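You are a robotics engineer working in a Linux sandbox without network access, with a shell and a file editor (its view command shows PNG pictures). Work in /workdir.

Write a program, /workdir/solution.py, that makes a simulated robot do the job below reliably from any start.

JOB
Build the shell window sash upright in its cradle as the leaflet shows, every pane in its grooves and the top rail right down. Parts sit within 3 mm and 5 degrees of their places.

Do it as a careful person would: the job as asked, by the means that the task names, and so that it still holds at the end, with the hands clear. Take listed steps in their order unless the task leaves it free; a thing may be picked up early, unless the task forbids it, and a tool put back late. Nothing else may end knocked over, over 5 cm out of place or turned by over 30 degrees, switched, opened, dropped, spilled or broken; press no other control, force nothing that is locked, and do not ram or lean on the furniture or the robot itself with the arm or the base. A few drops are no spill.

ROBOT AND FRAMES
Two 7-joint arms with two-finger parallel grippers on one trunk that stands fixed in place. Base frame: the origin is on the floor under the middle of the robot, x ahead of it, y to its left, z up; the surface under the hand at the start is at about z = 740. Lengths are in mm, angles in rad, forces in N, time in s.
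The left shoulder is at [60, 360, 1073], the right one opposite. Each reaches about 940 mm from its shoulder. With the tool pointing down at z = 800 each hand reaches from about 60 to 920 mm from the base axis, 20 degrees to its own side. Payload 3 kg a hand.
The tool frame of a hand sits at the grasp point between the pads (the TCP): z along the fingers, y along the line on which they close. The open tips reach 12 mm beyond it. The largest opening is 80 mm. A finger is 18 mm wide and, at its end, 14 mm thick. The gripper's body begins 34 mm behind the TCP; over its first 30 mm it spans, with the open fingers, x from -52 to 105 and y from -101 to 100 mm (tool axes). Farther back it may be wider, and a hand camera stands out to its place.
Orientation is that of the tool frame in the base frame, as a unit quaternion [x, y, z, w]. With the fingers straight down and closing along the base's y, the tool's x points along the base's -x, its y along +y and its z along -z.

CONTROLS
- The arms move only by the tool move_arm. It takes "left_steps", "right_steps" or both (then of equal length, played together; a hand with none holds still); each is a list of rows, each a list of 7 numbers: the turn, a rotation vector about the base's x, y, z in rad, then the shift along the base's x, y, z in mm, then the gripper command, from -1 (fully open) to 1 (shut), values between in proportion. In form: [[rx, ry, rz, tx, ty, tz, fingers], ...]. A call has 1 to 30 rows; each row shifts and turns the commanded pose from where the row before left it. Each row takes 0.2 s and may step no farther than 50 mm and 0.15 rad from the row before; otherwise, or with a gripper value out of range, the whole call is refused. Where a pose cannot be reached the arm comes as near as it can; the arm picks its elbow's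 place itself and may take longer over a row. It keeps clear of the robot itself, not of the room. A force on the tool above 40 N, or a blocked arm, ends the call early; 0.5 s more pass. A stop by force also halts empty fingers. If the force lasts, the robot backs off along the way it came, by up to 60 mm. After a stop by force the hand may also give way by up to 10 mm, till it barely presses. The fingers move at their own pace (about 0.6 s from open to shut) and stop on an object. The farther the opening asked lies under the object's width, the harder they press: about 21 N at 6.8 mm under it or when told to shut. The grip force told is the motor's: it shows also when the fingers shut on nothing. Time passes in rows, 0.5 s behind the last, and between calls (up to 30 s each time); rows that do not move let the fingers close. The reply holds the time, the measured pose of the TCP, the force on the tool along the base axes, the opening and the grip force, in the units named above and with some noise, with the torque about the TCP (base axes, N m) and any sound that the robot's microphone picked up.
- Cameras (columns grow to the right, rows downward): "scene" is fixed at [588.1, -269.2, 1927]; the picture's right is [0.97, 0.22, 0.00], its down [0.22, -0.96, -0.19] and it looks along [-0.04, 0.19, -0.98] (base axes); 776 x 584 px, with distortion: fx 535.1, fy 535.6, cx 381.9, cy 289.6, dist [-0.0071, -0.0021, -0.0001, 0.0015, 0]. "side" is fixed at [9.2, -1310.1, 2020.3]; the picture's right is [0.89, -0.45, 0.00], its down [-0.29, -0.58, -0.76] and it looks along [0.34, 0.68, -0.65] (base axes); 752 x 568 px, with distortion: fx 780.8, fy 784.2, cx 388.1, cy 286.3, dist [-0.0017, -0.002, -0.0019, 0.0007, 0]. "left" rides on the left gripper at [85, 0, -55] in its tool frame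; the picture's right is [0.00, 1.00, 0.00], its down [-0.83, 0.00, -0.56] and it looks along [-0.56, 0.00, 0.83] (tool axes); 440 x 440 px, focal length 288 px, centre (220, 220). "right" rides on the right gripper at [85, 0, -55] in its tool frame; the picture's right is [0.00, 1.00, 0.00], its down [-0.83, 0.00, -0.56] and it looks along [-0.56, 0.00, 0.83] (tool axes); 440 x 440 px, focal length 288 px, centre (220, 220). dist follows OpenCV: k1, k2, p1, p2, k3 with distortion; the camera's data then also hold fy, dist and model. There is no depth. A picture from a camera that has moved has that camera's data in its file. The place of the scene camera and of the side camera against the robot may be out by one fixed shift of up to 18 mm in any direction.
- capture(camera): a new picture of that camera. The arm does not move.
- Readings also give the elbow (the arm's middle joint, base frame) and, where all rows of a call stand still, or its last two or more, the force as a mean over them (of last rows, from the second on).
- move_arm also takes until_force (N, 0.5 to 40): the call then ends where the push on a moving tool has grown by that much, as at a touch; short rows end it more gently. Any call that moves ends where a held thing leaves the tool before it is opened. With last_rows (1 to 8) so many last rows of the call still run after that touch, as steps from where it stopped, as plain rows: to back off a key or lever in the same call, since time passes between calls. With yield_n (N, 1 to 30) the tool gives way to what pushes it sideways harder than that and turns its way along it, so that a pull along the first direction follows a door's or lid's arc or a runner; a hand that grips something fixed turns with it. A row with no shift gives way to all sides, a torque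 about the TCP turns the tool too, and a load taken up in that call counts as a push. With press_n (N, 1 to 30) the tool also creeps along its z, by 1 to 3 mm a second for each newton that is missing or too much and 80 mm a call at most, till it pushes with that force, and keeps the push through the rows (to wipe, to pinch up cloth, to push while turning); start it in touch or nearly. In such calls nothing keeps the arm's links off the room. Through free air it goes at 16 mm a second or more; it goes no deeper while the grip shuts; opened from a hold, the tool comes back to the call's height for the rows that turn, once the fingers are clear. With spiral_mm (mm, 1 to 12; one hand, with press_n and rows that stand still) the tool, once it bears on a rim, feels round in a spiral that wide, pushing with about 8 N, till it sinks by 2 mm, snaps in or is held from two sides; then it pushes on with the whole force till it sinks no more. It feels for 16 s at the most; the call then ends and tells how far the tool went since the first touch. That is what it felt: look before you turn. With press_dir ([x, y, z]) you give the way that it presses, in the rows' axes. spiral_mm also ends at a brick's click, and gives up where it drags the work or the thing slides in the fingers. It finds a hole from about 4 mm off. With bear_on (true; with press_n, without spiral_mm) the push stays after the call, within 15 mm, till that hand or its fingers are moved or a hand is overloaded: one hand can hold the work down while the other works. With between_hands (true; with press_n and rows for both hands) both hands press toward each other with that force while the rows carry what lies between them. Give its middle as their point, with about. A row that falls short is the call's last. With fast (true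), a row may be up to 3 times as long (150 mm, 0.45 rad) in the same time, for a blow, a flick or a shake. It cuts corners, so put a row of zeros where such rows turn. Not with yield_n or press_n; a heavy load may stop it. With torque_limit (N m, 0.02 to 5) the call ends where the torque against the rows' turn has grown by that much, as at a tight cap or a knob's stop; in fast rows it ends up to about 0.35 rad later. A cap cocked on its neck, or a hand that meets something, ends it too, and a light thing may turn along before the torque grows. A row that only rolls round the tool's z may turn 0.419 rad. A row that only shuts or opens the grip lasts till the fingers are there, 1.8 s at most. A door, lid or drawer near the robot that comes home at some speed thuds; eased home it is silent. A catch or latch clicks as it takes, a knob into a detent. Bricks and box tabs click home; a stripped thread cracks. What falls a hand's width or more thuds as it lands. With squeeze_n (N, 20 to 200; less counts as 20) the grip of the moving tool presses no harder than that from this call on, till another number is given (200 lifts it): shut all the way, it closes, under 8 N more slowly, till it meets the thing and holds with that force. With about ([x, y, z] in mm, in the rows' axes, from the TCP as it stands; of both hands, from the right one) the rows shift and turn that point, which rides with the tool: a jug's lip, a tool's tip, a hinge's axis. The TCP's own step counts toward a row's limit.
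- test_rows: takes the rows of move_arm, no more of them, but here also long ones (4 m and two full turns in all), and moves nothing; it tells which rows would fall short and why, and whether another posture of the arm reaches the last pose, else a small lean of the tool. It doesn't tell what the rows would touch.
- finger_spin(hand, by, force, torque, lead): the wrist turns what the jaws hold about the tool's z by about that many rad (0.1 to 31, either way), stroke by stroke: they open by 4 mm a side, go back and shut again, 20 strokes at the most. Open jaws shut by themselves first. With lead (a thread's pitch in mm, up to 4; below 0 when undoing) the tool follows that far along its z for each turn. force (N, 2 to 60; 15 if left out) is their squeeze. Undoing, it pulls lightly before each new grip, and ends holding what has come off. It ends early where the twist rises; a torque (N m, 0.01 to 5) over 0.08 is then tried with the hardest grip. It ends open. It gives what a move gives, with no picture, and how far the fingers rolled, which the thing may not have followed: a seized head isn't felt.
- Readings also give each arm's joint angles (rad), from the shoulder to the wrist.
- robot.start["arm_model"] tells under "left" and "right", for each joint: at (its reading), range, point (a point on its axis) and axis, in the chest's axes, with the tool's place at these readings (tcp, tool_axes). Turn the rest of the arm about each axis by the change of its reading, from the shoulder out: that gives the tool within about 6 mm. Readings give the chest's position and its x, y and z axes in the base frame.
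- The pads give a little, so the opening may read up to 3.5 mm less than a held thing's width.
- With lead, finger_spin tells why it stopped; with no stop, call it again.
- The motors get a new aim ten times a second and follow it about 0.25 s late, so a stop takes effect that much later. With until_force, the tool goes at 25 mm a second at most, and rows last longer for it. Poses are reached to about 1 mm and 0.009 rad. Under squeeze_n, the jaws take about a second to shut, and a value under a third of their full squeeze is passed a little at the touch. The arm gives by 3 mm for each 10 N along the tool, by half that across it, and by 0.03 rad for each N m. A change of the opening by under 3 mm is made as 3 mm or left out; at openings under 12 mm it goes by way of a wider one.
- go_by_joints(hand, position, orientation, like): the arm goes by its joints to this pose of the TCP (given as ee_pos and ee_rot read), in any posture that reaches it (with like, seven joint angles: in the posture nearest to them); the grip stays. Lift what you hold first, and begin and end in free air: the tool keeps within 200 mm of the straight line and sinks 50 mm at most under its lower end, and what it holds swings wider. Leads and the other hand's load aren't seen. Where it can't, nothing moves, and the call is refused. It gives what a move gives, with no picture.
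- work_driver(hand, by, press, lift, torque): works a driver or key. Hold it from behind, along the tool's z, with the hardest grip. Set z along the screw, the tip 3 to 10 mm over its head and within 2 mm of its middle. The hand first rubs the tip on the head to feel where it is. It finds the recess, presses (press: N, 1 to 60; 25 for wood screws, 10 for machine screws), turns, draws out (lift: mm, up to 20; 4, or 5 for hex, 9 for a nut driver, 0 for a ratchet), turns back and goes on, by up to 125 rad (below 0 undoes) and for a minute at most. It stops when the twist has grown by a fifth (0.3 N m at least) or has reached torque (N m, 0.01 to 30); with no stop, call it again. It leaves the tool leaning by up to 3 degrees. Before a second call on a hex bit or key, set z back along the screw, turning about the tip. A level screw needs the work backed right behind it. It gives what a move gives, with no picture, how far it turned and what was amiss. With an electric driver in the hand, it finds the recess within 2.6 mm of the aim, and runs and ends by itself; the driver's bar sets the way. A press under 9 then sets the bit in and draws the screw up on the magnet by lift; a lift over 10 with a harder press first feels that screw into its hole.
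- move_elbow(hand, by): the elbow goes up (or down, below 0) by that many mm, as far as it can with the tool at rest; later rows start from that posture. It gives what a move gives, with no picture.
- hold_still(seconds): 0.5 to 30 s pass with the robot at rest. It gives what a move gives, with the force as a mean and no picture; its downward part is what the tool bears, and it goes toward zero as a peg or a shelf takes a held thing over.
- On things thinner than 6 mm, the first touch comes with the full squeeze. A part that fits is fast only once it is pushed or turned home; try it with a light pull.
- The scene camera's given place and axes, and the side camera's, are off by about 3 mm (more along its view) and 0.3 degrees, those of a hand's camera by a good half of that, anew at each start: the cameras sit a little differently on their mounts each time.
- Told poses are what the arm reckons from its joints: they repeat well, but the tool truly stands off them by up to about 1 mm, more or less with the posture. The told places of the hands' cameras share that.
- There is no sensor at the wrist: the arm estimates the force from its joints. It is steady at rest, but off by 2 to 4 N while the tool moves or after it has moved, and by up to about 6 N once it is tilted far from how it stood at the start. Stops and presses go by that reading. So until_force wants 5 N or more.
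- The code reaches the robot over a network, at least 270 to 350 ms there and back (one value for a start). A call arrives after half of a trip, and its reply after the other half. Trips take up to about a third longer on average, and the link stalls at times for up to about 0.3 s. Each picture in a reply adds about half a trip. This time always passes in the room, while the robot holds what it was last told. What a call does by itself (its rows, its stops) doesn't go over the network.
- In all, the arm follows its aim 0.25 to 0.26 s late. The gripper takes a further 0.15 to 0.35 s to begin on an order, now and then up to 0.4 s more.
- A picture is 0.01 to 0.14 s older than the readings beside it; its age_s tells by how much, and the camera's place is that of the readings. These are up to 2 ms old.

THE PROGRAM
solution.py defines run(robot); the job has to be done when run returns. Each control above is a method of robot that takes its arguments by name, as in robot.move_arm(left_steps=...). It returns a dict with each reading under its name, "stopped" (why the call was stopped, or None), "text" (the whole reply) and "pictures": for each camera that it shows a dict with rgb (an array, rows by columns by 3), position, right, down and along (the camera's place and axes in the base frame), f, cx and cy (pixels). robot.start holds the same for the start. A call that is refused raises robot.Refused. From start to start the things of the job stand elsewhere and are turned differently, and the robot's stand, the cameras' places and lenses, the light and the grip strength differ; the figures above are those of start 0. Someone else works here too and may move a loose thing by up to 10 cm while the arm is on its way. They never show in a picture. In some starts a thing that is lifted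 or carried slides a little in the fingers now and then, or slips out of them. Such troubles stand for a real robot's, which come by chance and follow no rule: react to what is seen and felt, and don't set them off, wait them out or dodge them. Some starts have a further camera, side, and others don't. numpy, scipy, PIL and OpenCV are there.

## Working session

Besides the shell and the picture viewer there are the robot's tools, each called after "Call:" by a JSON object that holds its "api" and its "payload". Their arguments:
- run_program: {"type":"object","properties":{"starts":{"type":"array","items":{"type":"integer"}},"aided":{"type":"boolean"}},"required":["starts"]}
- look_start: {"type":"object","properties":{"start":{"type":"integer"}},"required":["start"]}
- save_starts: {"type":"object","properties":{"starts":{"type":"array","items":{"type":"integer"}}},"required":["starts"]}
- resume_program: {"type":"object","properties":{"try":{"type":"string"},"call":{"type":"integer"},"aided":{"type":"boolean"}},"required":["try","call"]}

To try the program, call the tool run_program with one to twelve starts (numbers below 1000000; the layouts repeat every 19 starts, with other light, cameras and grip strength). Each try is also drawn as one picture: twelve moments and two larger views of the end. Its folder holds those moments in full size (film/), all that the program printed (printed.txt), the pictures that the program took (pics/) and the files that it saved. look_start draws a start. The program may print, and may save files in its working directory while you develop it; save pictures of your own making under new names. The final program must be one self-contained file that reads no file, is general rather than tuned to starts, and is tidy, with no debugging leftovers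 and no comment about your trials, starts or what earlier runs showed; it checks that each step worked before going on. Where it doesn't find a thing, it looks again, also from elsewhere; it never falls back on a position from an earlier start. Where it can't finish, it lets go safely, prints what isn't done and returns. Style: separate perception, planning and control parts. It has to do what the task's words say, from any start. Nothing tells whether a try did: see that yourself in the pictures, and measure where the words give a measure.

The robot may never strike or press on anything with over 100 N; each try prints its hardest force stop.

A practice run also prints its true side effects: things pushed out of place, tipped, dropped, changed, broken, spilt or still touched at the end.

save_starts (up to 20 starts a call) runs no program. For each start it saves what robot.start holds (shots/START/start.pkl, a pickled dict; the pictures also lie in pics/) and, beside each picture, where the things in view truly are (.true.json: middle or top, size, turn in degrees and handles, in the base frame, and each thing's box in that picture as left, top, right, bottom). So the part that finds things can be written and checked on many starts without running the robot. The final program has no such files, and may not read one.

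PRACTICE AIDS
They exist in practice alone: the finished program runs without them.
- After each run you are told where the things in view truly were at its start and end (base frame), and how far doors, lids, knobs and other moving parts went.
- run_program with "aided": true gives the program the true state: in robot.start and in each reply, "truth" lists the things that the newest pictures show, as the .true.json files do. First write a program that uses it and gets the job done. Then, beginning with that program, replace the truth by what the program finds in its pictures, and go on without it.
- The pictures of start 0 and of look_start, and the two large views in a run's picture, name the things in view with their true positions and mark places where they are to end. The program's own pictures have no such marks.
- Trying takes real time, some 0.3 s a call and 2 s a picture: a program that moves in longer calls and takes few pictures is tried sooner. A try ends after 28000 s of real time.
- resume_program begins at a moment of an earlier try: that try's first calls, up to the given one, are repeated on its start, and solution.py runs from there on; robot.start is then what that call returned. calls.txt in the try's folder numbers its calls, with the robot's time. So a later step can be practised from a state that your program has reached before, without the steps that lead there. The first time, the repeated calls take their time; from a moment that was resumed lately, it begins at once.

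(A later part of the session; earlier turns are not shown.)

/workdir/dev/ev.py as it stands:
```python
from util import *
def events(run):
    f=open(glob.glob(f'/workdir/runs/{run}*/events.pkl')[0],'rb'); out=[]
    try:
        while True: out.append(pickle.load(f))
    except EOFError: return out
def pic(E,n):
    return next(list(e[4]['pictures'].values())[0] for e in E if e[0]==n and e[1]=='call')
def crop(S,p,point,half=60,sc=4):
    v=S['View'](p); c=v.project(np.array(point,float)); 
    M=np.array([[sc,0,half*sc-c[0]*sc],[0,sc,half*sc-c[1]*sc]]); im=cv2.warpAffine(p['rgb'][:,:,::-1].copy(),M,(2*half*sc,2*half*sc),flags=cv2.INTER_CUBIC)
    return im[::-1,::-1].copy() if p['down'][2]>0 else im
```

```bash
cd /workdir && cat src/30_arm.py; cat dev/xp.py; cat dev/resume.py; cat dev/hook.py
```

```text
# =============================================================================
# Planning: the arms and the room they have
# =============================================================================

SIDES = ("left", "right")
OUTWARD = {"left": 1, "right": -1}


def other_side(side):
    return "left" if side == "right" else "right"


def tool_pose(position, yaw=0.0, tilt=0.0):
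    """The tool pointing down, then tilted so that its camera rises, then turned about the vertical."""
    return shift(*position) @ turn(z=yaw) @ turn(y=tilt) @ DOWN


def yaw_of(tool):
    return np.arctan2(-tool[0, 1], tool[1, 1])


class Arm:
    """The kinematics of one arm."""

    MARGIN = 0.1
    BALLS = np.array([70.0] * 4 + [66.0] * 2 + [64.0] * 3 + [50.0] * 2 + [57.0] * 3)

    def __init__(self, start, side):
        model = start["arm_model"][side]
        chest = np.array(start["chest position"])
        self.at = np.array(model["at"])
        self.low, self.high = np.array(model["range"]).T
        self.low[3] = 0.5
        self.axes = np.array(model["axis"]) / norm(model["axis"], axis=1, keepdims=True)
        self.points = np.array(model["point"]) + chest
        self.home = shift(*(chest + model["tcp"]))
        self.home[:3, :3] = Rotation.from_matrix(np.array(model["tool_axes"]).T).as_matrix()
        self.twists = np.zeros((7, 4, 4))
        self.twists[:, :3, :3] = np.cross(np.eye(3), self.axes[:, None])
        self.twists[:, :3, 3] = np.cross(self.points, self.axes)
        self.squares = self.twists @ self.twists
        self.outward = OUTWARD[side]
        self.rest = tool_pose((300, 560 * self.outward, 1080))
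        self.hub = 480.0, 100.0 * self.outward

    def forward(self, joints):
        """The tool's pose, and each joint's axis and place."""
        angles = (joints - self.at)[:, None, None]
        frames = np.eye(4) + np.sin(angles) * self.twists + (1 - np.cos(angles)) * self.squares
        for k in range(1, 7):
            frames[k] = frames[k - 1] @ frames[k]
        axes = np.einsum("kij,kj->ki", frames[:, :3, :3], self.axes)
        points = np.einsum("kij,kj->ki", frames[:, :3, :3], self.points) + frames[:, :3, 3]
        return frames[6] @ self.home, axes, points

    def settle(self, joints, target, free, rounds):
        """Turns the free joints as little as may be till the tool is at the target; None if it can't."""
        joints = joints.copy()
        for _ in range(rounds):
            tool, axes, points = self.forward(joints)
            error = np.r_[(target[:3, 3] - tool[:3, 3]) / 1000, rotvec(target[:3, :3] @ tool[:3, :3].T)]
            if norm(error) < 1e-3:
                return joints
            arms = (tool[:3, 3] - points) / 1000
            slopes = np.hstack([axes[:, [1, 2, 0]] * arms[:, [2, 0, 1]] - axes[:, [2, 0, 1]] * arms[:, [1, 2, 0]], axes])[free]
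            step = slopes @ np.linalg.solve(slopes.T @ slopes + 1e-5 * np.eye(6), error)
            joints[free] += step * min(1.0, 0.5 / np.abs(step).max())
        return None

    def slack(self, joints):
        """How far the joints are from their nearest stop."""
        return -1.0 if joints is None else np.min(np.minimum(joints - self.low, self.high - joints) - self.MARGIN)

    def posture(self, target):
        """The joints, elbow up, that put the tool at the target; None if it is out of reach."""
        reach = target[:3, 3] - 207 * target[:3, 2] - self.points[0]
        if norm(reach) > 810:
            return None
        bearing = np.arctan2(reach[1], reach[0])
        guess = np.array([bearing * self.axes[0, 2], 0.2, 0.0, 2.0, 0.0, 0.9, wrap(bearing - yaw_of(target))])
        joints = self.settle(guess, target, [0, 1, 3, 4, 5, 6], 16)
        if joints is not None:
            middle = (self.low[6] + self.high[6]) / 2
            joints[6] = middle + wrap(joints[6] - middle)
        return joints if self.slack(joints) > 0 and joints[5] > -0.1 else None

    def track(self, joints, poses):
        """The joints that the arm takes along the poses; None if it would run into a stop."""
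        least, track = min(self.slack(joints) - 0.02, 0.0), []
        for pose in poses:
            previous, joints = joints, self.settle(joints, pose, slice(None), 5)
            if self.slack(joints) < least or np.abs(joints - previous).max() > 0.45:
                return None
            track.append(joints)
        return track

    def passage(self, joints, start, *stops):
        """The joints after going to the first stop, were little in the way, and straight on to the others; None if it can't."""
        up, near = moved_to(start, z=max(start[2, 3], stops[0][2, 3] + 40)), raised(stops[0], 15)
        middles = [up, near], [up, *self.at_hub(up, raised(near, 25)), near]
        for middle, long_way in itertools.product(middles, (False, True)):
            legs = chain([start, *middle, *stops])
            track = self.track(joints, [pose for a, b in legs for pose in line(a, b, long_way=long_way)])
            if track:
                return track[-1]
        return None

    def at_hub(self, *poses):
        """The poses moved to where the arm turns its tool most freely."""
        return [moved_to(pose, *self.hub) for pose in poses]

    def balls(self, joints):
        """The middles of the balls that hold the arm from its shoulder to its wrist."""
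        _, axes, points = self.forward(joints)
        forearm = [(-365, 0), (-295, 0), (-220, 0), (-150, 50), (-75, 80), (0, 88), (0, 40), (0, -10)]
        return np.vstack([np.linspace(points[0], points[2], 4), points[3] + np.outer((-55, 55), axes[3]),
                          points[4] - self.outward * np.array(forearm) @ axes[4:6]])


class Room:
    """What a hand has to keep clear of: things, the table, the wall and the other arm."""

    FAR = 40.0

    def __init__(self, things, wall, other_hand=None, other_balls=None):
        self.clouds = [apply(thing.pose, thing.shape.skin) for thing in things]
        if other_hand is not None:
            self.clouds.append(apply(other_hand, hand_shape(80).skin))
        self.lows = np.array([cloud.min(0) for cloud in self.clouds])
        self.highs = np.array([cloud.max(0) for cloud in self.clouds])
        self.wall, self.other_balls = wall, other_balls

    def tall(self):
        points = np.vstack(self.clouds)
        return cKDTree(np.vstack([points[points[:, 2] > TABLE + 40], (0, 0, 0)]))

    def gap(self, shape, pose, table=True):
        """The room left round a shape.  The table counts as a little lower than it is."""
        outline = apply(pose, shape.corners)
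        low, high = outline.min(0), outline.max(0)
        gap = min(self.FAR, self.wall - high[0], low[2] - TABLE + 5 if table else self.FAR)
        near = np.flatnonzero(((self.lows < high + gap) & (self.highs > low - gap)).all(1))
        back = inverse(pose)
        if len(near):
            points = np.vstack([self.clouds[k] for k in near])
            points = points[((points > low - gap) & (points < high + gap)).all(1)]
            gap = shape.distance(apply(back, points)).min(initial=gap)
        if self.other_balls is not None:
            gap = min(gap, (shape.distance(apply(back, self.other_balls)) - Arm.BALLS).min())
        return gap

    def arm_gap(self, balls):
        gaps = np.minimum(self.tall.query(balls, distance_upper_bound=130)[0], balls[:, 2] - TABLE - 40)
        gaps = np.minimum(gaps, self.wall - balls[:, 0])
        if self.other_balls is not None:
            gaps = np.minimum(gaps, (norm(balls[:, None] - self.other_balls, axis=2) - Arm.BALLS).min(1))
        return (gaps - Arm.BALLS).min()


def line(start, end, step=40.0, swing=0.13, long_way=False):
    """Poses from the start (left out) to the end; the turn about the vertical may go the long way round."""
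    yaw = wrap(yaw_of(end) - yaw_of(start))
    yaw -= 2 * np.pi * np.sign(yaw) * (long_way and abs(yaw) > 0.3)
    lean = rotvec(inverse(start) @ turn(z=-yaw) @ end)
    count = int(max(norm(end[:3, 3] - start[:3, 3]) / step, (abs(yaw) + norm(lean)) / swing)) + 1
    poses = []
    for share in np.arange(1, count + 1) / count:
        poses.append(turn(z=share * yaw) @ start @ turn(*(share * lean)))
        poses[-1][:3, 3] = start[:3, 3] + share * (end[:3, 3] - start[:3, 3])
    return poses


def routes(arm, start, end, lane):
    """Chains of poses from the start to the end: over the top, along the lane in front of the sash, by the hub,
    and last by way of any point in the air."""
    chains = []
    for rise in (0, 40, 90, 150, 220, 300):
        height = max(start[2, 3], end[2, 3]) + rise
        up, down = moved_to(start, z=height), moved_to(end, z=height)
        near = raised(end, 10)
        chains += [[up, down], [up, moved_to(up, x=lane), moved_to(down, x=lane), down],
                   [up, moved_to(down, x=lane), down], [up, moved_to(up, x=lane), down],
                   [up, moved_to(down, x=lane), moved_to(near, x=lane), near],
                   [up, moved_to(up, x=lane), moved_to(down, x=lane), moved_to(near, x=lane), near],
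                   [raised(start, rise), raised(end, rise)], [up, *arm.at_hub(up, down), down],
                   [up, *arm.at_hub(up, down), near], [up, *arm.at_hub(up, raised(end, rise)), near], [up, near]]
    chains.sort(key=lambda middle: sum(norm((b - a)[:3, 3]) + 20 for a, b in chain([start, *middle, end])))
    for point in np.random.default_rng(0).uniform((330, -150, 980), (650, 450, 1250), (15, 3)) * (1, arm.outward, 1):
        chains += [[raised(start, rise), moved_to(like, *point), raised(end, rise)] for like in (start, end) for rise in (0, 60)]
    return [[start, *middle, end] for middle in chains]


def find_route(arm, joints, start, stops, room, bodies, lane):
    """Poses that take the tool to the first stop, with the arm and the bodies, (shape, pose in the tool), clear
    of the room, and in a posture in which the arm can go straight on to the other stops."""
    def gap(pose):
        return min(room.gap(shape, pose @ place) for shape, place in bodies)

    end, onward = stops[0], [pose for a, b in chain(stops) for pose in line(a, b)]
    tight, arm_gap = [min(gap(pose) - 1.5, 4.0) for pose in (start, end)], room.arm_gap(arm.balls(joints))
    if tight[1] < -1.5:
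        return None
    for wide, long_way in itertools.product((18.0, 9.0), (False, True)):
        for points in routes(arm, start, end, lane):
            poses, needs = [], []
            for a, b in chain(points):
                if norm(a - b) > 0.01:
                    leg = line(a, b, long_way=long_way)
                    straight = norm((a - b)[:3, :3]) < 0.01
                    leaving = straight and norm((b - start)[:2, 3]) < 1
                    arriving = straight and norm((a - end)[1:3, 3]) < 11 or straight and norm((a - end)[:2, 3]) < 1
                    poses += leg + leg[-1:]
                    needs += [tight[0] if leaving else tight[1] if arriving else wide] * (len(leg) + 1)
            if all(gap(pose) >= need for pose, need in zip(poses, needs)):
                track = arm.track(joints, poses + onward)
                if track is not None and all(room.arm_gap(arm.balls(posture)) > min(wide / 2, arm_gap - 2 + 3 * max(0, k - 5))
                                             for k, posture in enumerate(track)):
                    return poses
    return None
def _pane(robot_truth, near):
    c = [t for t in robot_truth if 'pane' in t['name'] and t['centre'][2] < 770]
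    return c
def _exp(s, steps):
    w = s.world; place = s.steps[5][0]
    for spot in ((520, -380, 980), (720, -330, 900), (480, 150, 1000)):
        way = s.planner.into(w, w.panes, place); hand = s.hands[way.side]
        s.take(way)
        s.hands.travel(hand, moved_to(way.hover, spot[0], max(spot[1], -380), spot[2]))
        hand.part = None; hand.set_fingers(30); hand.set_fingers(80)
        s.hands.look_at(hand, (*spot[:2], TABLE), FROM_ABOVE)
        print([(t['centre'], t['yaw'], t.get('size')) for t in _TRUTH[0] if 'pane' in t['name'] and t['centre'][2] < 775])
    raise _Done
Builder.fill = _exp
"""resume.py RUN N [stop]: build solution.py to go on from the state logged at call N of RUN."""
from ev import *
import base64,zlib,os
E=events(sys.argv[1]); st=[e[2] for e in E if e[1]=='state' and e[0]==int(sys.argv[2])][0]
start=E[0][2]; st['start']={k:v for k,v in start.items() if k not in('truth',)}
st['start']['pictures']={k:{**v,'rgb':v['rgb'][:8,:8]} for k,v in start['pictures'].items() if k in('left','right')}
open('/tmp/extra.py','w').write(f"_STATE=_pk.loads(_zl.decompress(_b64.b64decode({base64.b64encode(zlib.compress(pickle.dumps(st)))!r})))\n"+(f"_STOP={sys.argv[3]!r}\n" if len(sys.argv)>3 else '')+(open(sys.argv[4]).read() if len(sys.argv)>4 else ''))
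os.system('/workdir/mk.sh /tmp/extra.py')


# ---- development logging ----
import pickle as _pk, time as _time, traceback as _tb, inspect as _insp, base64 as _b64, zlib as _zl
_plain_run = run
_LOG = open('log.txt', 'w'); _EV = open('events.pkl', 'wb'); _N = [0]; _T = [0.0]; _TRUTH = [None]; _W0 = _time.time(); _STATE = None; _STOP = None
np.set_printoptions(precision=1, suppress=True, linewidth=220)
def _log(*a):
    print(f'[{_N[0]} t{_T[0]:.0f}]', *a, file=_LOG, flush=True)
def _ev(*a):
    _pk.dump((_N[0],) + a, _EV); _EV.flush()
class _Done(Exception): pass
_print = print
def print(*a, **k):
    _print(*a, **k)
    if not k: _print(f'[{_N[0]} t{_T[0]:.0f}] PRINT', *a, file=_LOG, flush=True)
class _Robot:
    def __init__(s, r):
        s.r = r; s.start = r.start; s.Refused = r.Refused
        if _STATE: s.start = {**_STATE['start'], **{k: v for k, v in r.start.items() if k != 'pictures'}}; _N[0] = _STATE['n']
        _ev('start', s.start)
    def __getattr__(s, name):
        def call(**k):
            _N[0] += 1
            try: r = getattr(s.r, name)(**k)
            except s.Refused as e: _log('REFUSED', name, e); raise
            _T[0] = r.get('time', _T[0]); _ev('call', name, k, r)
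            if r.get('truth'): _TRUTH[0] = r['truth']
            extra = [l[:110] for l in r['text'].split('\n') if not l.startswith(('left_', 'right_', 'time', 'chest', 'left joints', 'right joints', 'taken', 'truth', 'hardest press')) and 'stops so far' not in l]
            if name != 'capture' and (r.get('stopped') or extra): _log(name, {a: b for a, b in k.items() if 'steps' not in a and a not in ('like', 'position', 'orientation')}, '|'.join(extra)[:300])
            return r
        return call
def _truth(kind, p):
    near = [x for x in (_TRUTH[0] or []) if kind in x['name'] and norm(np.array(x['centre']) - p) < 25]
    return f" truth-fit {np.array(near[0]['centre']) - p}" if near else ''
_fit = fit_shape
def fit_shape(shape, guess, sigma, views, screens=(), search=True):
    f = _fit(shape, guess, sigma, views, screens, search)
    kind = next((k for k, v in SHAPES.items() if v is shape), 'sash'); who = _insp.stack(0); who = next(x.function for x in who[1:] if x.function not in ('fit_along', 'refit', 'fit_rack', '<listcomp>', '<genexpr>', 'rolled', 'fit'))
    if len(views) <= 2 and who not in ('fit_lying', 'find_rack', 'find_fixtures', 'take_stock'):
        d = difference(guess, f.pose)
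        _log(' fit', who, kind, f'v{len(views)} {f.support:.2f}/{f.crosswise:.2f}/{f.clarity:.2f}/{f.count}', (f.pose - guess)[:3, 3], np.degrees(guess[:3, :3] @ d[3:]), _truth(kind, f.pose[:3, 3]))
        _ev('fit', who, kind, guess, f.pose, [v.pose for v in views], f.support)
    return f
def _wrap(cls, name, before=None, after=None):
    g = getattr(cls, name)
    def f(self, *a, **k):
        if before: before(self, *a, **k)
        try: r = g(self, *a, **k)
        except Setback as e:
            if not getattr(e, 'seen', 0): e.seen = 1; _log('SETBACK', e)
            raise
        if after: after(self, r, *a, **k)
        return r
    setattr(cls, name, f)
def _state(s):
    w = s.world
    return dict(n=_N[0], fixtures={k: t.pose for k, t in w.fixtures.items()}, loose=[(t.kind, t.pose) for t in w.loose], built=[p.name for p in w.built],
                hands={h.side: (h.mount, h.aim, h.opening) for h in s.hands})
def _way(s, w):
    what = w.place.name if w.place else f'{"drag" if w.drags else "aside"} {w.part.kind} to {w.goal[:3, 3]}'
    _log('==', what, w.side, 'from', w.part.centre, f'tilt {np.degrees(np.arccos(min(1, -w.take[2, 2]))):.0f} cost {w.cost:.1f} lift {w.lift} open {w.opening} cpu {_time.process_time():.0f} wall {_time.time() - _W0:.0f}')
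    _ev('state', _state(s))
    if _STOP and _STOP in what: raise _Done
def _restore(s, r, robot):
    if _STATE:
        places = {p.name: p for step in s.steps for p in step}
        w = s.hands.world = World({k: Thing(k, p) for k, p in _STATE['fixtures'].items()}, [Thing(*x) for x in _STATE['loose']])
        for n in _STATE['built']: w.built[places[n]] = Thing(places[n].kind, w.goal(places[n]))
        for h in s.hands: h.mount, h.aim, h.opening = _STATE['hands'][h.side]
def _stock(s, r, *a):
    _log('stock', ' '.join(f'{t.kind}{t.centre.round()}' + ('' if t.kind not in STOCK or t.lies_flat and t.pose[2, 2] > .9 else f'p{np.degrees(np.arcsin(t.pose[2, 0])):.0f}r{np.degrees(roll_of(t.pose)):.0f}') for t in s.world.things() if t.kind not in ('pane', 'margin', 'leaflet', 'cradle') and t not in s.world.built.values()), 'missing', s.missing())
_wrap(Builder, '__init__', None, _restore)
_wrap(Builder, 'attempt', _way)
_wrap(Builder, 'press', lambda s, p, h: _log('PRESS', p.name, h))
_wrap(Lookout, 'take_stock', None, _stock)
_wrap(Lookout, 'height', None, lambda s, r, h, p: _log(' height', p.name, r if r is None else round(r, 1)))
_wrap(Lookout, 'watch', None, lambda s, r, h, p, *a: _log(' watch', r and (r.eye, np.degrees(np.arctan2(r.pose[1, 2], r.pose[0, 2])).round())))
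_wrap(Hand, 'feel', None, lambda s, r, p, f: _log(' feel', f, (s.pose - p[-1])[:3, 3], np.degrees(rotvec(s.pose @ inverse(p[-1]))), 'F', s.readings[s.side + '_ft_force']))
_wrap(Hand, 'set_fingers', None, lambda s, r, o: o or _log(' fingers', s.width, s.readings[s.side + '_grip_force']))
def run(robot):
    try: _plain_run(_Robot(robot))
    except _Done: pass
    except Exception: _log(_tb.format_exc()); print(_tb.format_exc()[-600:])
    _log('end wall', round(_time.time() - _W0))
```

```bash
cd /workdir && cat runs/014_start52/printed.txt | tail -30; ls runs/014_start52 runs/014_start52/pics runs/014_start52/film; tail -20 runs/014_start52/calls.txt | cut -c1-260
```

```text
Giving up: no clear route for the left hand
Not done: short bar 3, short bar 4, upper pane 1, upper pane 2, upper pane 3, upper pane 4, top rail
runs/014_start52:
calls.txt
events.pkl
film
film.png
log.txt
pics
printed.txt
solution.py

runs/014_start52/film:
00_781s.png
01_781s.png
02_781s.png
03_835s.png
04_835s.png
05_835s.png
06_835s.png
07_835s.png
08_835s.png
09_848s.png
10_848s.png
11_848s.png

runs/014_start52/pics:
346_left.json
346_left.png
292 768.4 s move_arm
293 769.8 s move_arm
294 776.3 s move_arm
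295 779.1 s move_arm
296 780.9 s move_arm
297 782.3 s move_arm
298 789.7 s move_arm
299 791.3 s move_arm
300 791.6 s capture
301 793.5 s move_arm
302 795.7 s move_arm
303 797.1 s move_arm
304 812.7 s move_arm
305 815.2 s go_by_joints
306 835.0 s move_arm
307 841.6 s move_arm
308 842.8 s move_arm
309 844.2 s move_arm
310 845.6 s move_arm
311 847.9 s move_arm
```

```bash
cd /workdir && cat runs/014_start52/log.txt | cut -c1-220; cat src/20_fit.py
```

```text
[297 t0]  fit camera_mount sash v1 0.00/0.00/0.00/0 [0. 0. 0.] [0. 0. 0.] 
[297 t0]  fit camera_mount sash v1 0.00/0.00/0.00/0 [0. 0. 0.] [0. 0. 0.] 
[300 t791]  fit find_again sash v1 0.83/0.96/0.61/455 [-5.2  6.5  0.5] [ 0.2  0.1 -0. ] 
[300 t791]  fit find_again sash v1 0.83/0.94/0.62/452 [0.7 3.5 0.7] [ 0.  -0.2 -0.2] 
[300 t791]  fit find_again sash v1 0.85/0.96/0.62/452 [7.2 0.3 0.5] [ 0.3  0.2 -0. ] 
[302 t796]  feel 9 [ 0.2 -0.2 -0.6] [ 0.1 -0.1  0.3] F [1.5, 0.2, -1.0]
[303 t797]  fingers 1.4 36.4
[305 t815] PRINT Giving up: no clear route for the left hand
[307 t842] move_arm {'until_force': 8} stopped in row 29 (left hand): the force on the tool changed by as much as was asked; the commanded pose now l
[307 t842]  feel 8 [ 0.2  0.6 59.4] [-0.  -0.  -0.1] F [-0.2, 0.8, -1.5]
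[308 t843] move_arm {'until_force': 8} stopped in row 2 (left hand): the force on the tool changed by as much as was asked; the commanded pose now li
[308 t843]  feel 8 [-0.6  0.4 59.4] [-0.1 -0.   0. ] F [0.3, -0.1, -0.7]
[310 t846] move_arm {} heard: thud, thud
[311 t848] PRINT Not done: short bar 3, short bar 4, upper pane 1, upper pane 2, upper pane 3, upper pane 4, top rail
[311 t848] end wall 131

# =============================================================================
# Perception: pictures and the fitting of shapes to their edges
# =============================================================================

CAMERA_IN_TOOL = shift(85, 0, -55) @ turn(y=-np.arctan2(0.5607, 0.828)) @ turn(z=np.pi / 2)


class View:
    """A picture, the pose of its camera, and what stands in front of the lens."""

    def __init__(self, picture, mount=np.eye(4), opening=None):
        told = np.eye(4)
        told[:3] = np.column_stack([picture[key] for key in ("right", "down", "along", "position")])
        told[:3, :3] = Rotation.from_matrix(told[:3, :3]).as_matrix()
        self.pose = told @ mount
        self.tool = told @ inverse(CAMERA_IN_TOOL)
        self.focal = np.array([picture["f"], picture.get("fy", picture["f"])])
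        self.centre = np.array([picture["cx"], picture["cy"]]) - 0.5
        self.rgb = picture["rgb"].astype(np.float32)
        self.smooth = cv2.GaussianBlur(self.rgb, (0, 0), 0.6)
        self.size = np.array(self.rgb.shape[1::-1])
        self.screens = [] if opening is None else [(fingers_shape(round(opening)), self.tool)]

    @property
    def eye(self):
        return self.pose[:3, 3]

    def move(self, correction):
        """Corrects the camera's pose, and with it that of the hand that bears it."""
        self.screens = [(shape, correction @ pose if pose is self.tool else pose) for shape, pose in self.screens]
        self.pose, self.tool = correction @ self.pose, correction @ self.tool

    def project(self, points):
        local = apply(inverse(self.pose), points)
        return local[..., :2] / np.maximum(local[..., 2:], 1.0) * self.focal + self.centre

    def rays(self, pixels):
        flat = (np.asarray(pixels, float) - self.centre) / self.focal
        return np.concatenate([flat, np.ones_like(flat[..., :1])], -1) @ self.pose[:3, :3].T

    def on_level(self, pixels, z):
        rays = self.rays(pixels)
        return self.eye + rays * ((z - self.eye[2]) / np.minimum(rays[..., 2:], -1e-3))

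    def sees(self, points, screens=(), border=3):
        """Which points are in the picture and behind none of the (shape, pose) screens."""
        pixels = self.project(points)
        seen = ((pixels > border) & (pixels < self.size - 1 - border)).all(1)
        seen &= (points - self.eye) @ self.pose[:3, 2] > 10
        for shape, pose in list(screens) + self.screens:
            if seen.any():
                back = inverse(pose)
                seen[seen] = ~shape.hides(apply(back, self.eye), apply(back, points[seen]))
        return seen

    def clear(self, screens=()):
        """An image that is 0 on the screens and along the border, and rises to 1 off them."""
        mask = np.ones(self.rgb.shape[:2], np.uint8)
        for shape, pose in list(screens) + self.screens:
            for solid in shape.solids:
                solid = apply(pose, solid)
                if ((solid - self.eye) @ self.pose[:3, 2]).max() > 10:
                    outline = np.clip(self.project(solid), -20000, 20000).astype(np.int32)
                    cv2.fillConvexPoly(mask, cv2.convexHull(outline), 0)
        mask[[0, -1]] = mask[:, [0, -1]] = 0
        return np.clip((cv2.distanceTransform(mask, cv2.DIST_L2, 3) - 3) / 20, 0, 1)

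    def sample(self, image, pixels):
        pixels = pixels.astype(np.float32)
        return cv2.remap(image, pixels[..., 0], pixels[..., 1], cv2.INTER_LINEAR, borderMode=cv2.BORDER_REPLICATE)


class Probes:
    """Short scans across the edges that a shape at a pose should show in a view."""

    STEP = 0.5

    def __init__(self, shape, pose, view, screens, reach):
        points = apply(pose, shape.points)
        keep = np.flatnonzero(view.sees(points, [(shape, pose)] + list(screens)))
        pixels = view.project(points[keep])
        along = view.project(points[keep] + 0.2 * shape.tangents[keep] @ pose[:3, :3].T) - pixels
        along /= norm(along, axis=1, keepdims=True) + 1e-9
        normals = along[:, ::-1] * (1, -1)
        chosen = self.uncrowded(pixels, normals)
        self.local, self.pixels, self.normals = shape.points[keep][chosen], pixels[chosen], normals[chosen]
        self.count = len(chosen)
        self.offsets = np.arange(-reach, reach + 0.01, self.STEP)
        self.slopes = np.zeros((self.count, 6))
        self.strength = np.zeros((self.count, len(self.offsets)), np.float32)
        if self.count:
            for axis, size in enumerate((0.1, 0.1, 0.1, 0.001, 0.001, 0.001)):
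                moved = view.project(apply(pose @ twist(np.eye(6)[axis] * size), self.local))
                self.slopes[:, axis] = ((moved - self.pixels) * self.normals).sum(1) / size
            self.strength = self.scan(view, along[chosen])

    @staticmethod
    def uncrowded(pixels, normals):
        """Spread out probes that have no second edge running close beside them."""
        if not len(pixels):
            return np.zeros(0, int)
        first, second = cKDTree(pixels).query_pairs(3.0, output_type="ndarray").T
        gap = np.abs(((pixels[first] - pixels[second]) * normals[first]).sum(1))
        close = (gap > 0.8) & (gap < 2.2) & (np.abs((normals[first] * normals[second]).sum(1)) > 0.9)
        free = np.setdiff1d(np.arange(len(pixels)), np.r_[first[close], second[close]])
        return free[np.unique((pixels[free] / 2.5).astype(int), axis=0, return_index=True)[1]]

    def scan(self, view, along):
        """The relative change of colour across the edge, at each offset."""
        steps = np.arange(-2, len(self.offsets) + 2) * self.STEP + self.offsets[0]
        line = self.pixels[:, None] + steps[:, None] * self.normals[:, None]
        colour = sum(view.sample(view.smooth, line + side * along[:, None]) for side in (-1.2, 0, 1.2)) / 3
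        change = norm(colour[:, 3:-1] - colour[:, 1:-3], axis=2)
        return change / (0.25 * cv2.blur(colour.mean(2), (9, 1))[:, 2:-2] + 25)


class Fit:
    """Where a shape was found, and how well the pictures bear that out.

    count      the number of probes
    support    the share of them that lie on an edge
    crosswise  the same for the edges that run across the shape's length
    clarity    the support with faint edges counting less
    """

    def __init__(self, pose, count=0, support=0.0, crosswise=0.0, clarity=0.0):
        self.pose, self.count, self.support, self.crosswise, self.clarity = pose, count, support, crosswise, clarity

    @property
    def merit(self):
        return self.support * self.count ** 0.3

    def good(self, support=0.55, count=25):
        return self.support >= support and self.count >= count and self.crosswise > 0.4


def edge_peaks(strength):
    """Edge candidates along the scans: their weights and their sub-step offsets."""
    left, middle, right = strength[:, :-2], strength[:, 1:-1], strength[:, 2:]
    nearby = cv2.dilate(strength, np.ones((1, 11), np.uint8))[:, 1:-1]
    peak = (middle > left) & (middle >= right) & (middle > 0.055) & (middle > 0.4 * nearby)
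    weight = np.where(peak, middle / (middle + 0.12), 0).astype(np.float32)
    fraction = np.where(peak, 0.5 * (left - right) / np.minimum(left - 2 * middle + right, -1e-6), 0)
    return np.pad(weight, ((0, 0), (1, 1))), np.pad(fraction, ((0, 0), (1, 1)))


def best_shift(slopes, weight, sigma):
    """Searches, coarse to fine, for the change of pose that puts most probes on edges."""
    rng = np.random.default_rng(0)
    some = rng.permutation(len(slopes))[:400]
    slopes, weight = slopes[some], weight[some]
    middle, rows = weight.shape[1] // 2, np.arange(len(some))
    pixel = 1 / (np.sqrt((slopes ** 2).mean(0)) + 1e-6)
    tries = np.vstack([np.zeros(6), rng.normal(size=(3000, 6)) * sigma * 1.3])
    for blur in (2.5, 1.6, 1.0, 0.7):
        taps = np.exp(-0.5 * (np.arange(-12, 13) * Probes.STEP / blur) ** 2)
        padded = np.pad(weight, ((0, 0), (12, 12)))
        field = np.max([tap * padded[:, k:k + weight.shape[1]] for k, tap in enumerate(taps)], axis=0)
        index = np.clip(np.rint(tries @ slopes.T / Probes.STEP).astype(int) + middle, 0, 2 * middle)
        score = field[rows, index].mean(1) - 0.002 * ((tries / (sigma + 1e-9)) ** 2).sum(1)
        best = tries[np.argsort(-score)[:60]]
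        jitter = rng.normal(size=(1200, 6)) * np.minimum(0.5 * sigma, 0.5 * blur * pixel)
        tries = np.vstack([best, np.repeat(best, 20, axis=0) + jitter])
    return best[0]


def match_edges(probes):
    """The offset of the nearest edge at each probe, and its weight (0 for none)."""
    weight, fraction = edge_peaks(np.vstack([p.strength for p in probes]))
    offsets = probes[0].offsets
    pick = (weight * np.exp(-0.5 * (offsets / 1.3) ** 2)).argmax(1)
    rows = np.arange(len(pick))
    return offsets[pick] + fraction[rows, pick] * Probes.STEP, weight[rows, pick]


def fit_shape(shape, guess, sigma, views, screens=(), search=True):
    """Fits a shape to edges.  sigma: how far off the guess may be, in its own axes (mm, degrees)."""
    sigma = np.r_[sigma[:3], deg(sigma[3:])].astype(float)

    def probe(pose, reach):
        return [Probes(shape, pose, view, screens, reach) for view in views]

    pose = guess
    probes = probe(pose, 3)
    if sum(p.count for p in probes) < 8:
        return Fit(guess)
    if search:
        swing = np.sqrt(((np.vstack([p.slopes for p in probes]) * sigma) ** 2).sum(1))
        probes = probe(pose, int(np.clip(3 * np.percentile(swing, 90), 4, 45)))
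        weight = edge_peaks(np.vstack([p.strength for p in probes]))[0]
        pose = pose @ twist(best_shift(np.vstack([p.slopes for p in probes]), weight, sigma))
    prior = np.diag(1 / (sigma + 1e-6) ** 2)
    for scale in (1.2, 0.8, 0.6, 0.5, 0.5):
        probes = probe(pose, 4)
        slopes = np.vstack([p.slopes for p in probes])
        if len(slopes) < 8:
            return Fit(guess)
        miss, weight = match_edges(probes)
        trust = 0.5 * weight / (1 + (miss / scale) ** 2) ** 2
        normal = slopes.T @ (slopes * trust[:, None]) + prior
        pose = pose @ twist(np.linalg.solve(normal, slopes.T @ (trust * miss) - prior @ difference(guess, pose)))
    miss, lengthwise = np.where(weight > 0, np.abs(miss), np.inf), np.abs(slopes[:, 0])
    across = (miss < np.maximum(0.9, 1.5 * lengthwise))[lengthwise > 0.3 * norm(slopes[:, :3], axis=1)]
    return Fit(pose, len(miss), np.mean(miss < 0.9), (across.sum() + 2) / (len(across) + 3), np.mean((miss < 0.9) * weight ** 2))


def fit_along(shape, guess, sigma, views, screens):
    """Fits a wooden part.  Its long edges match wherever it is slid along itself, so in doubt that is tried."""
    fit = fit_shape(shape, guess, sigma, views, screens)
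    if fit.support > 0.5 and fit.crosswise < 0.75:
        slid = [fit_shape(shape, fit.pose @ shift(x), np.r_[3, np.minimum(sigma[1:], 1)], views, screens)
                for by in np.arange(8, 0.5 * shape.high[0], 8) for x in (by, -by)]
        best = max(slid, key=lambda one: one.support + 0.3 * one.crosswise)
        if best.support > fit.support + 0.03 and best.crosswise > max(fit.crosswise + 0.15, 0.7):
            return best
    return fit
```

View /workdir/runs/014_start52/film.png

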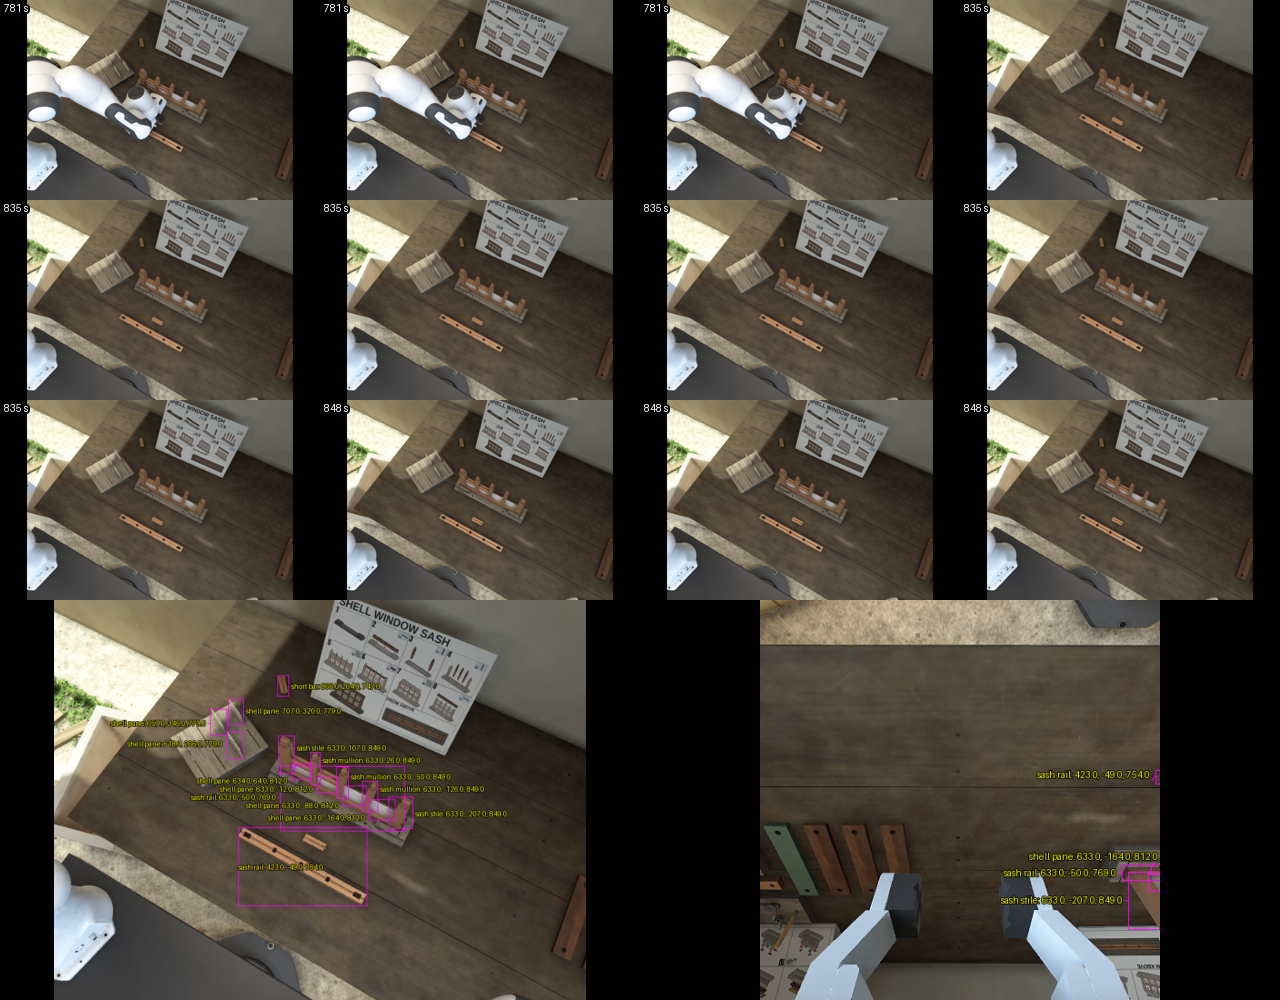

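```bash
cd /workdir && for f in runs/*/log.txt; do if grep -q "slipped" $f; then echo "## $f"; grep -E "==|PRINT.*slipped|stock" $f | awk '/==/{last=$0} /slipped/{print substr(last,1,110); print $0; w=1; next} /stock/{if(w){print substr($0,1,330); w=0}}'; fi; done 2>/dev/null | cut -c1-330; ls runs | wc -l
```

```text
## runs/009_start33/log.txt
## runs/010_start38/log.txt
[261 t706] == upper pane 1 left from [583.7 418.5 779. ] tilt 0 cost 0.1 lift 0.0 open 26 cpu 55 wall 925
[268 t723] PRINT the pane slipped out of the left hand
[272 t732]  fit take_stock rack v1 0.73/263 [-2.2 -1.5  0. ] [-0.  -0.   0.2] 
## runs/011_start50/log.txt
[115 t308] == mullion 1 right from [ 724.9 -363.8  748.1] tilt 45 cost 1.5 lift 0.0 open 46 cpu 49 wall 448
[125 t344] PRINT the mullion slipped out of the right hand
[127 t348] stock rack[740. 414. 740.] mullion[ 666. -305.  748.] mullion[ 783. -290.  748.] bar[409. -41. 747.] rail[493.  51. 754.] bar[787. 267. 747.] bar[423.  50. 747.] bar[388. 155. 747.] mullion[ 725. -367.  748.] missing []
[157 t430] == mullion 3 right from [ 782.8 -289.6  748.2] tilt 45 cost 5.1 lift 10.0 open 46 cpu 59 wall 664
[164 t450] PRINT the mullion slipped out of the right hand
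[167 t459] stock rack[740. 414. 740.] bar[409. -41. 747.] rail[493.  50. 754.] bar[787. 267. 747.] bar[423.  50. 747.] bar[388. 155. 747.] mullion[ 762. -273.  748.] missing []
## runs/011_start57/log.txt
[123 t334] == aside mullion to [ 512.2 -349.9  748. ] right from [ 877.8 -365.6  747.7] tilt 10 cost 8.7 lift 
[129 t350] PRINT the mullion slipped out of the right hand
[132 t360] stock rack[508. 350. 740.] bar[749. 381. 747.] bar[736. 222. 747.] bar[772.  39. 748.] bar[ 776. -225.  746.] rail[337. 175. 754.] mullion[ 511. -348.  748.] missing []
[259 t704] == aside bar to [442.2   0.1 747. ] left from [736.3 222.2 746.9] tilt 10 cost 3.3 lift 0.0 open 46
[267 t731] PRINT the bar slipped out of the left hand
[272 t744] stock rack[506. 350. 740.] rail[337. 175. 754.] bar[493. -20. 750.]p-0r90 missing []
## runs/011_start67/log.txt
[83 t239] == mullion 1 right from [ 744.3 -415.2  748.1] tilt 45 cost 4.9 lift 0.0 open 34 cpu 42 wall 365
[92 t265] PRINT the mullion slipped out of the right hand
[94 t270] stock rack[744. 267. 740.] mullion[ 684. -411.  748.] mullion[ 899. -354.  748.] bar[ 852. -476.  747.] bar[ 798. -466.  747.] bar[ 744. -261.  747.] rail[458. -65. 754.] bar[ 388. -135.  747.] mullion[ 735. -425.  748.] missing []
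49
```

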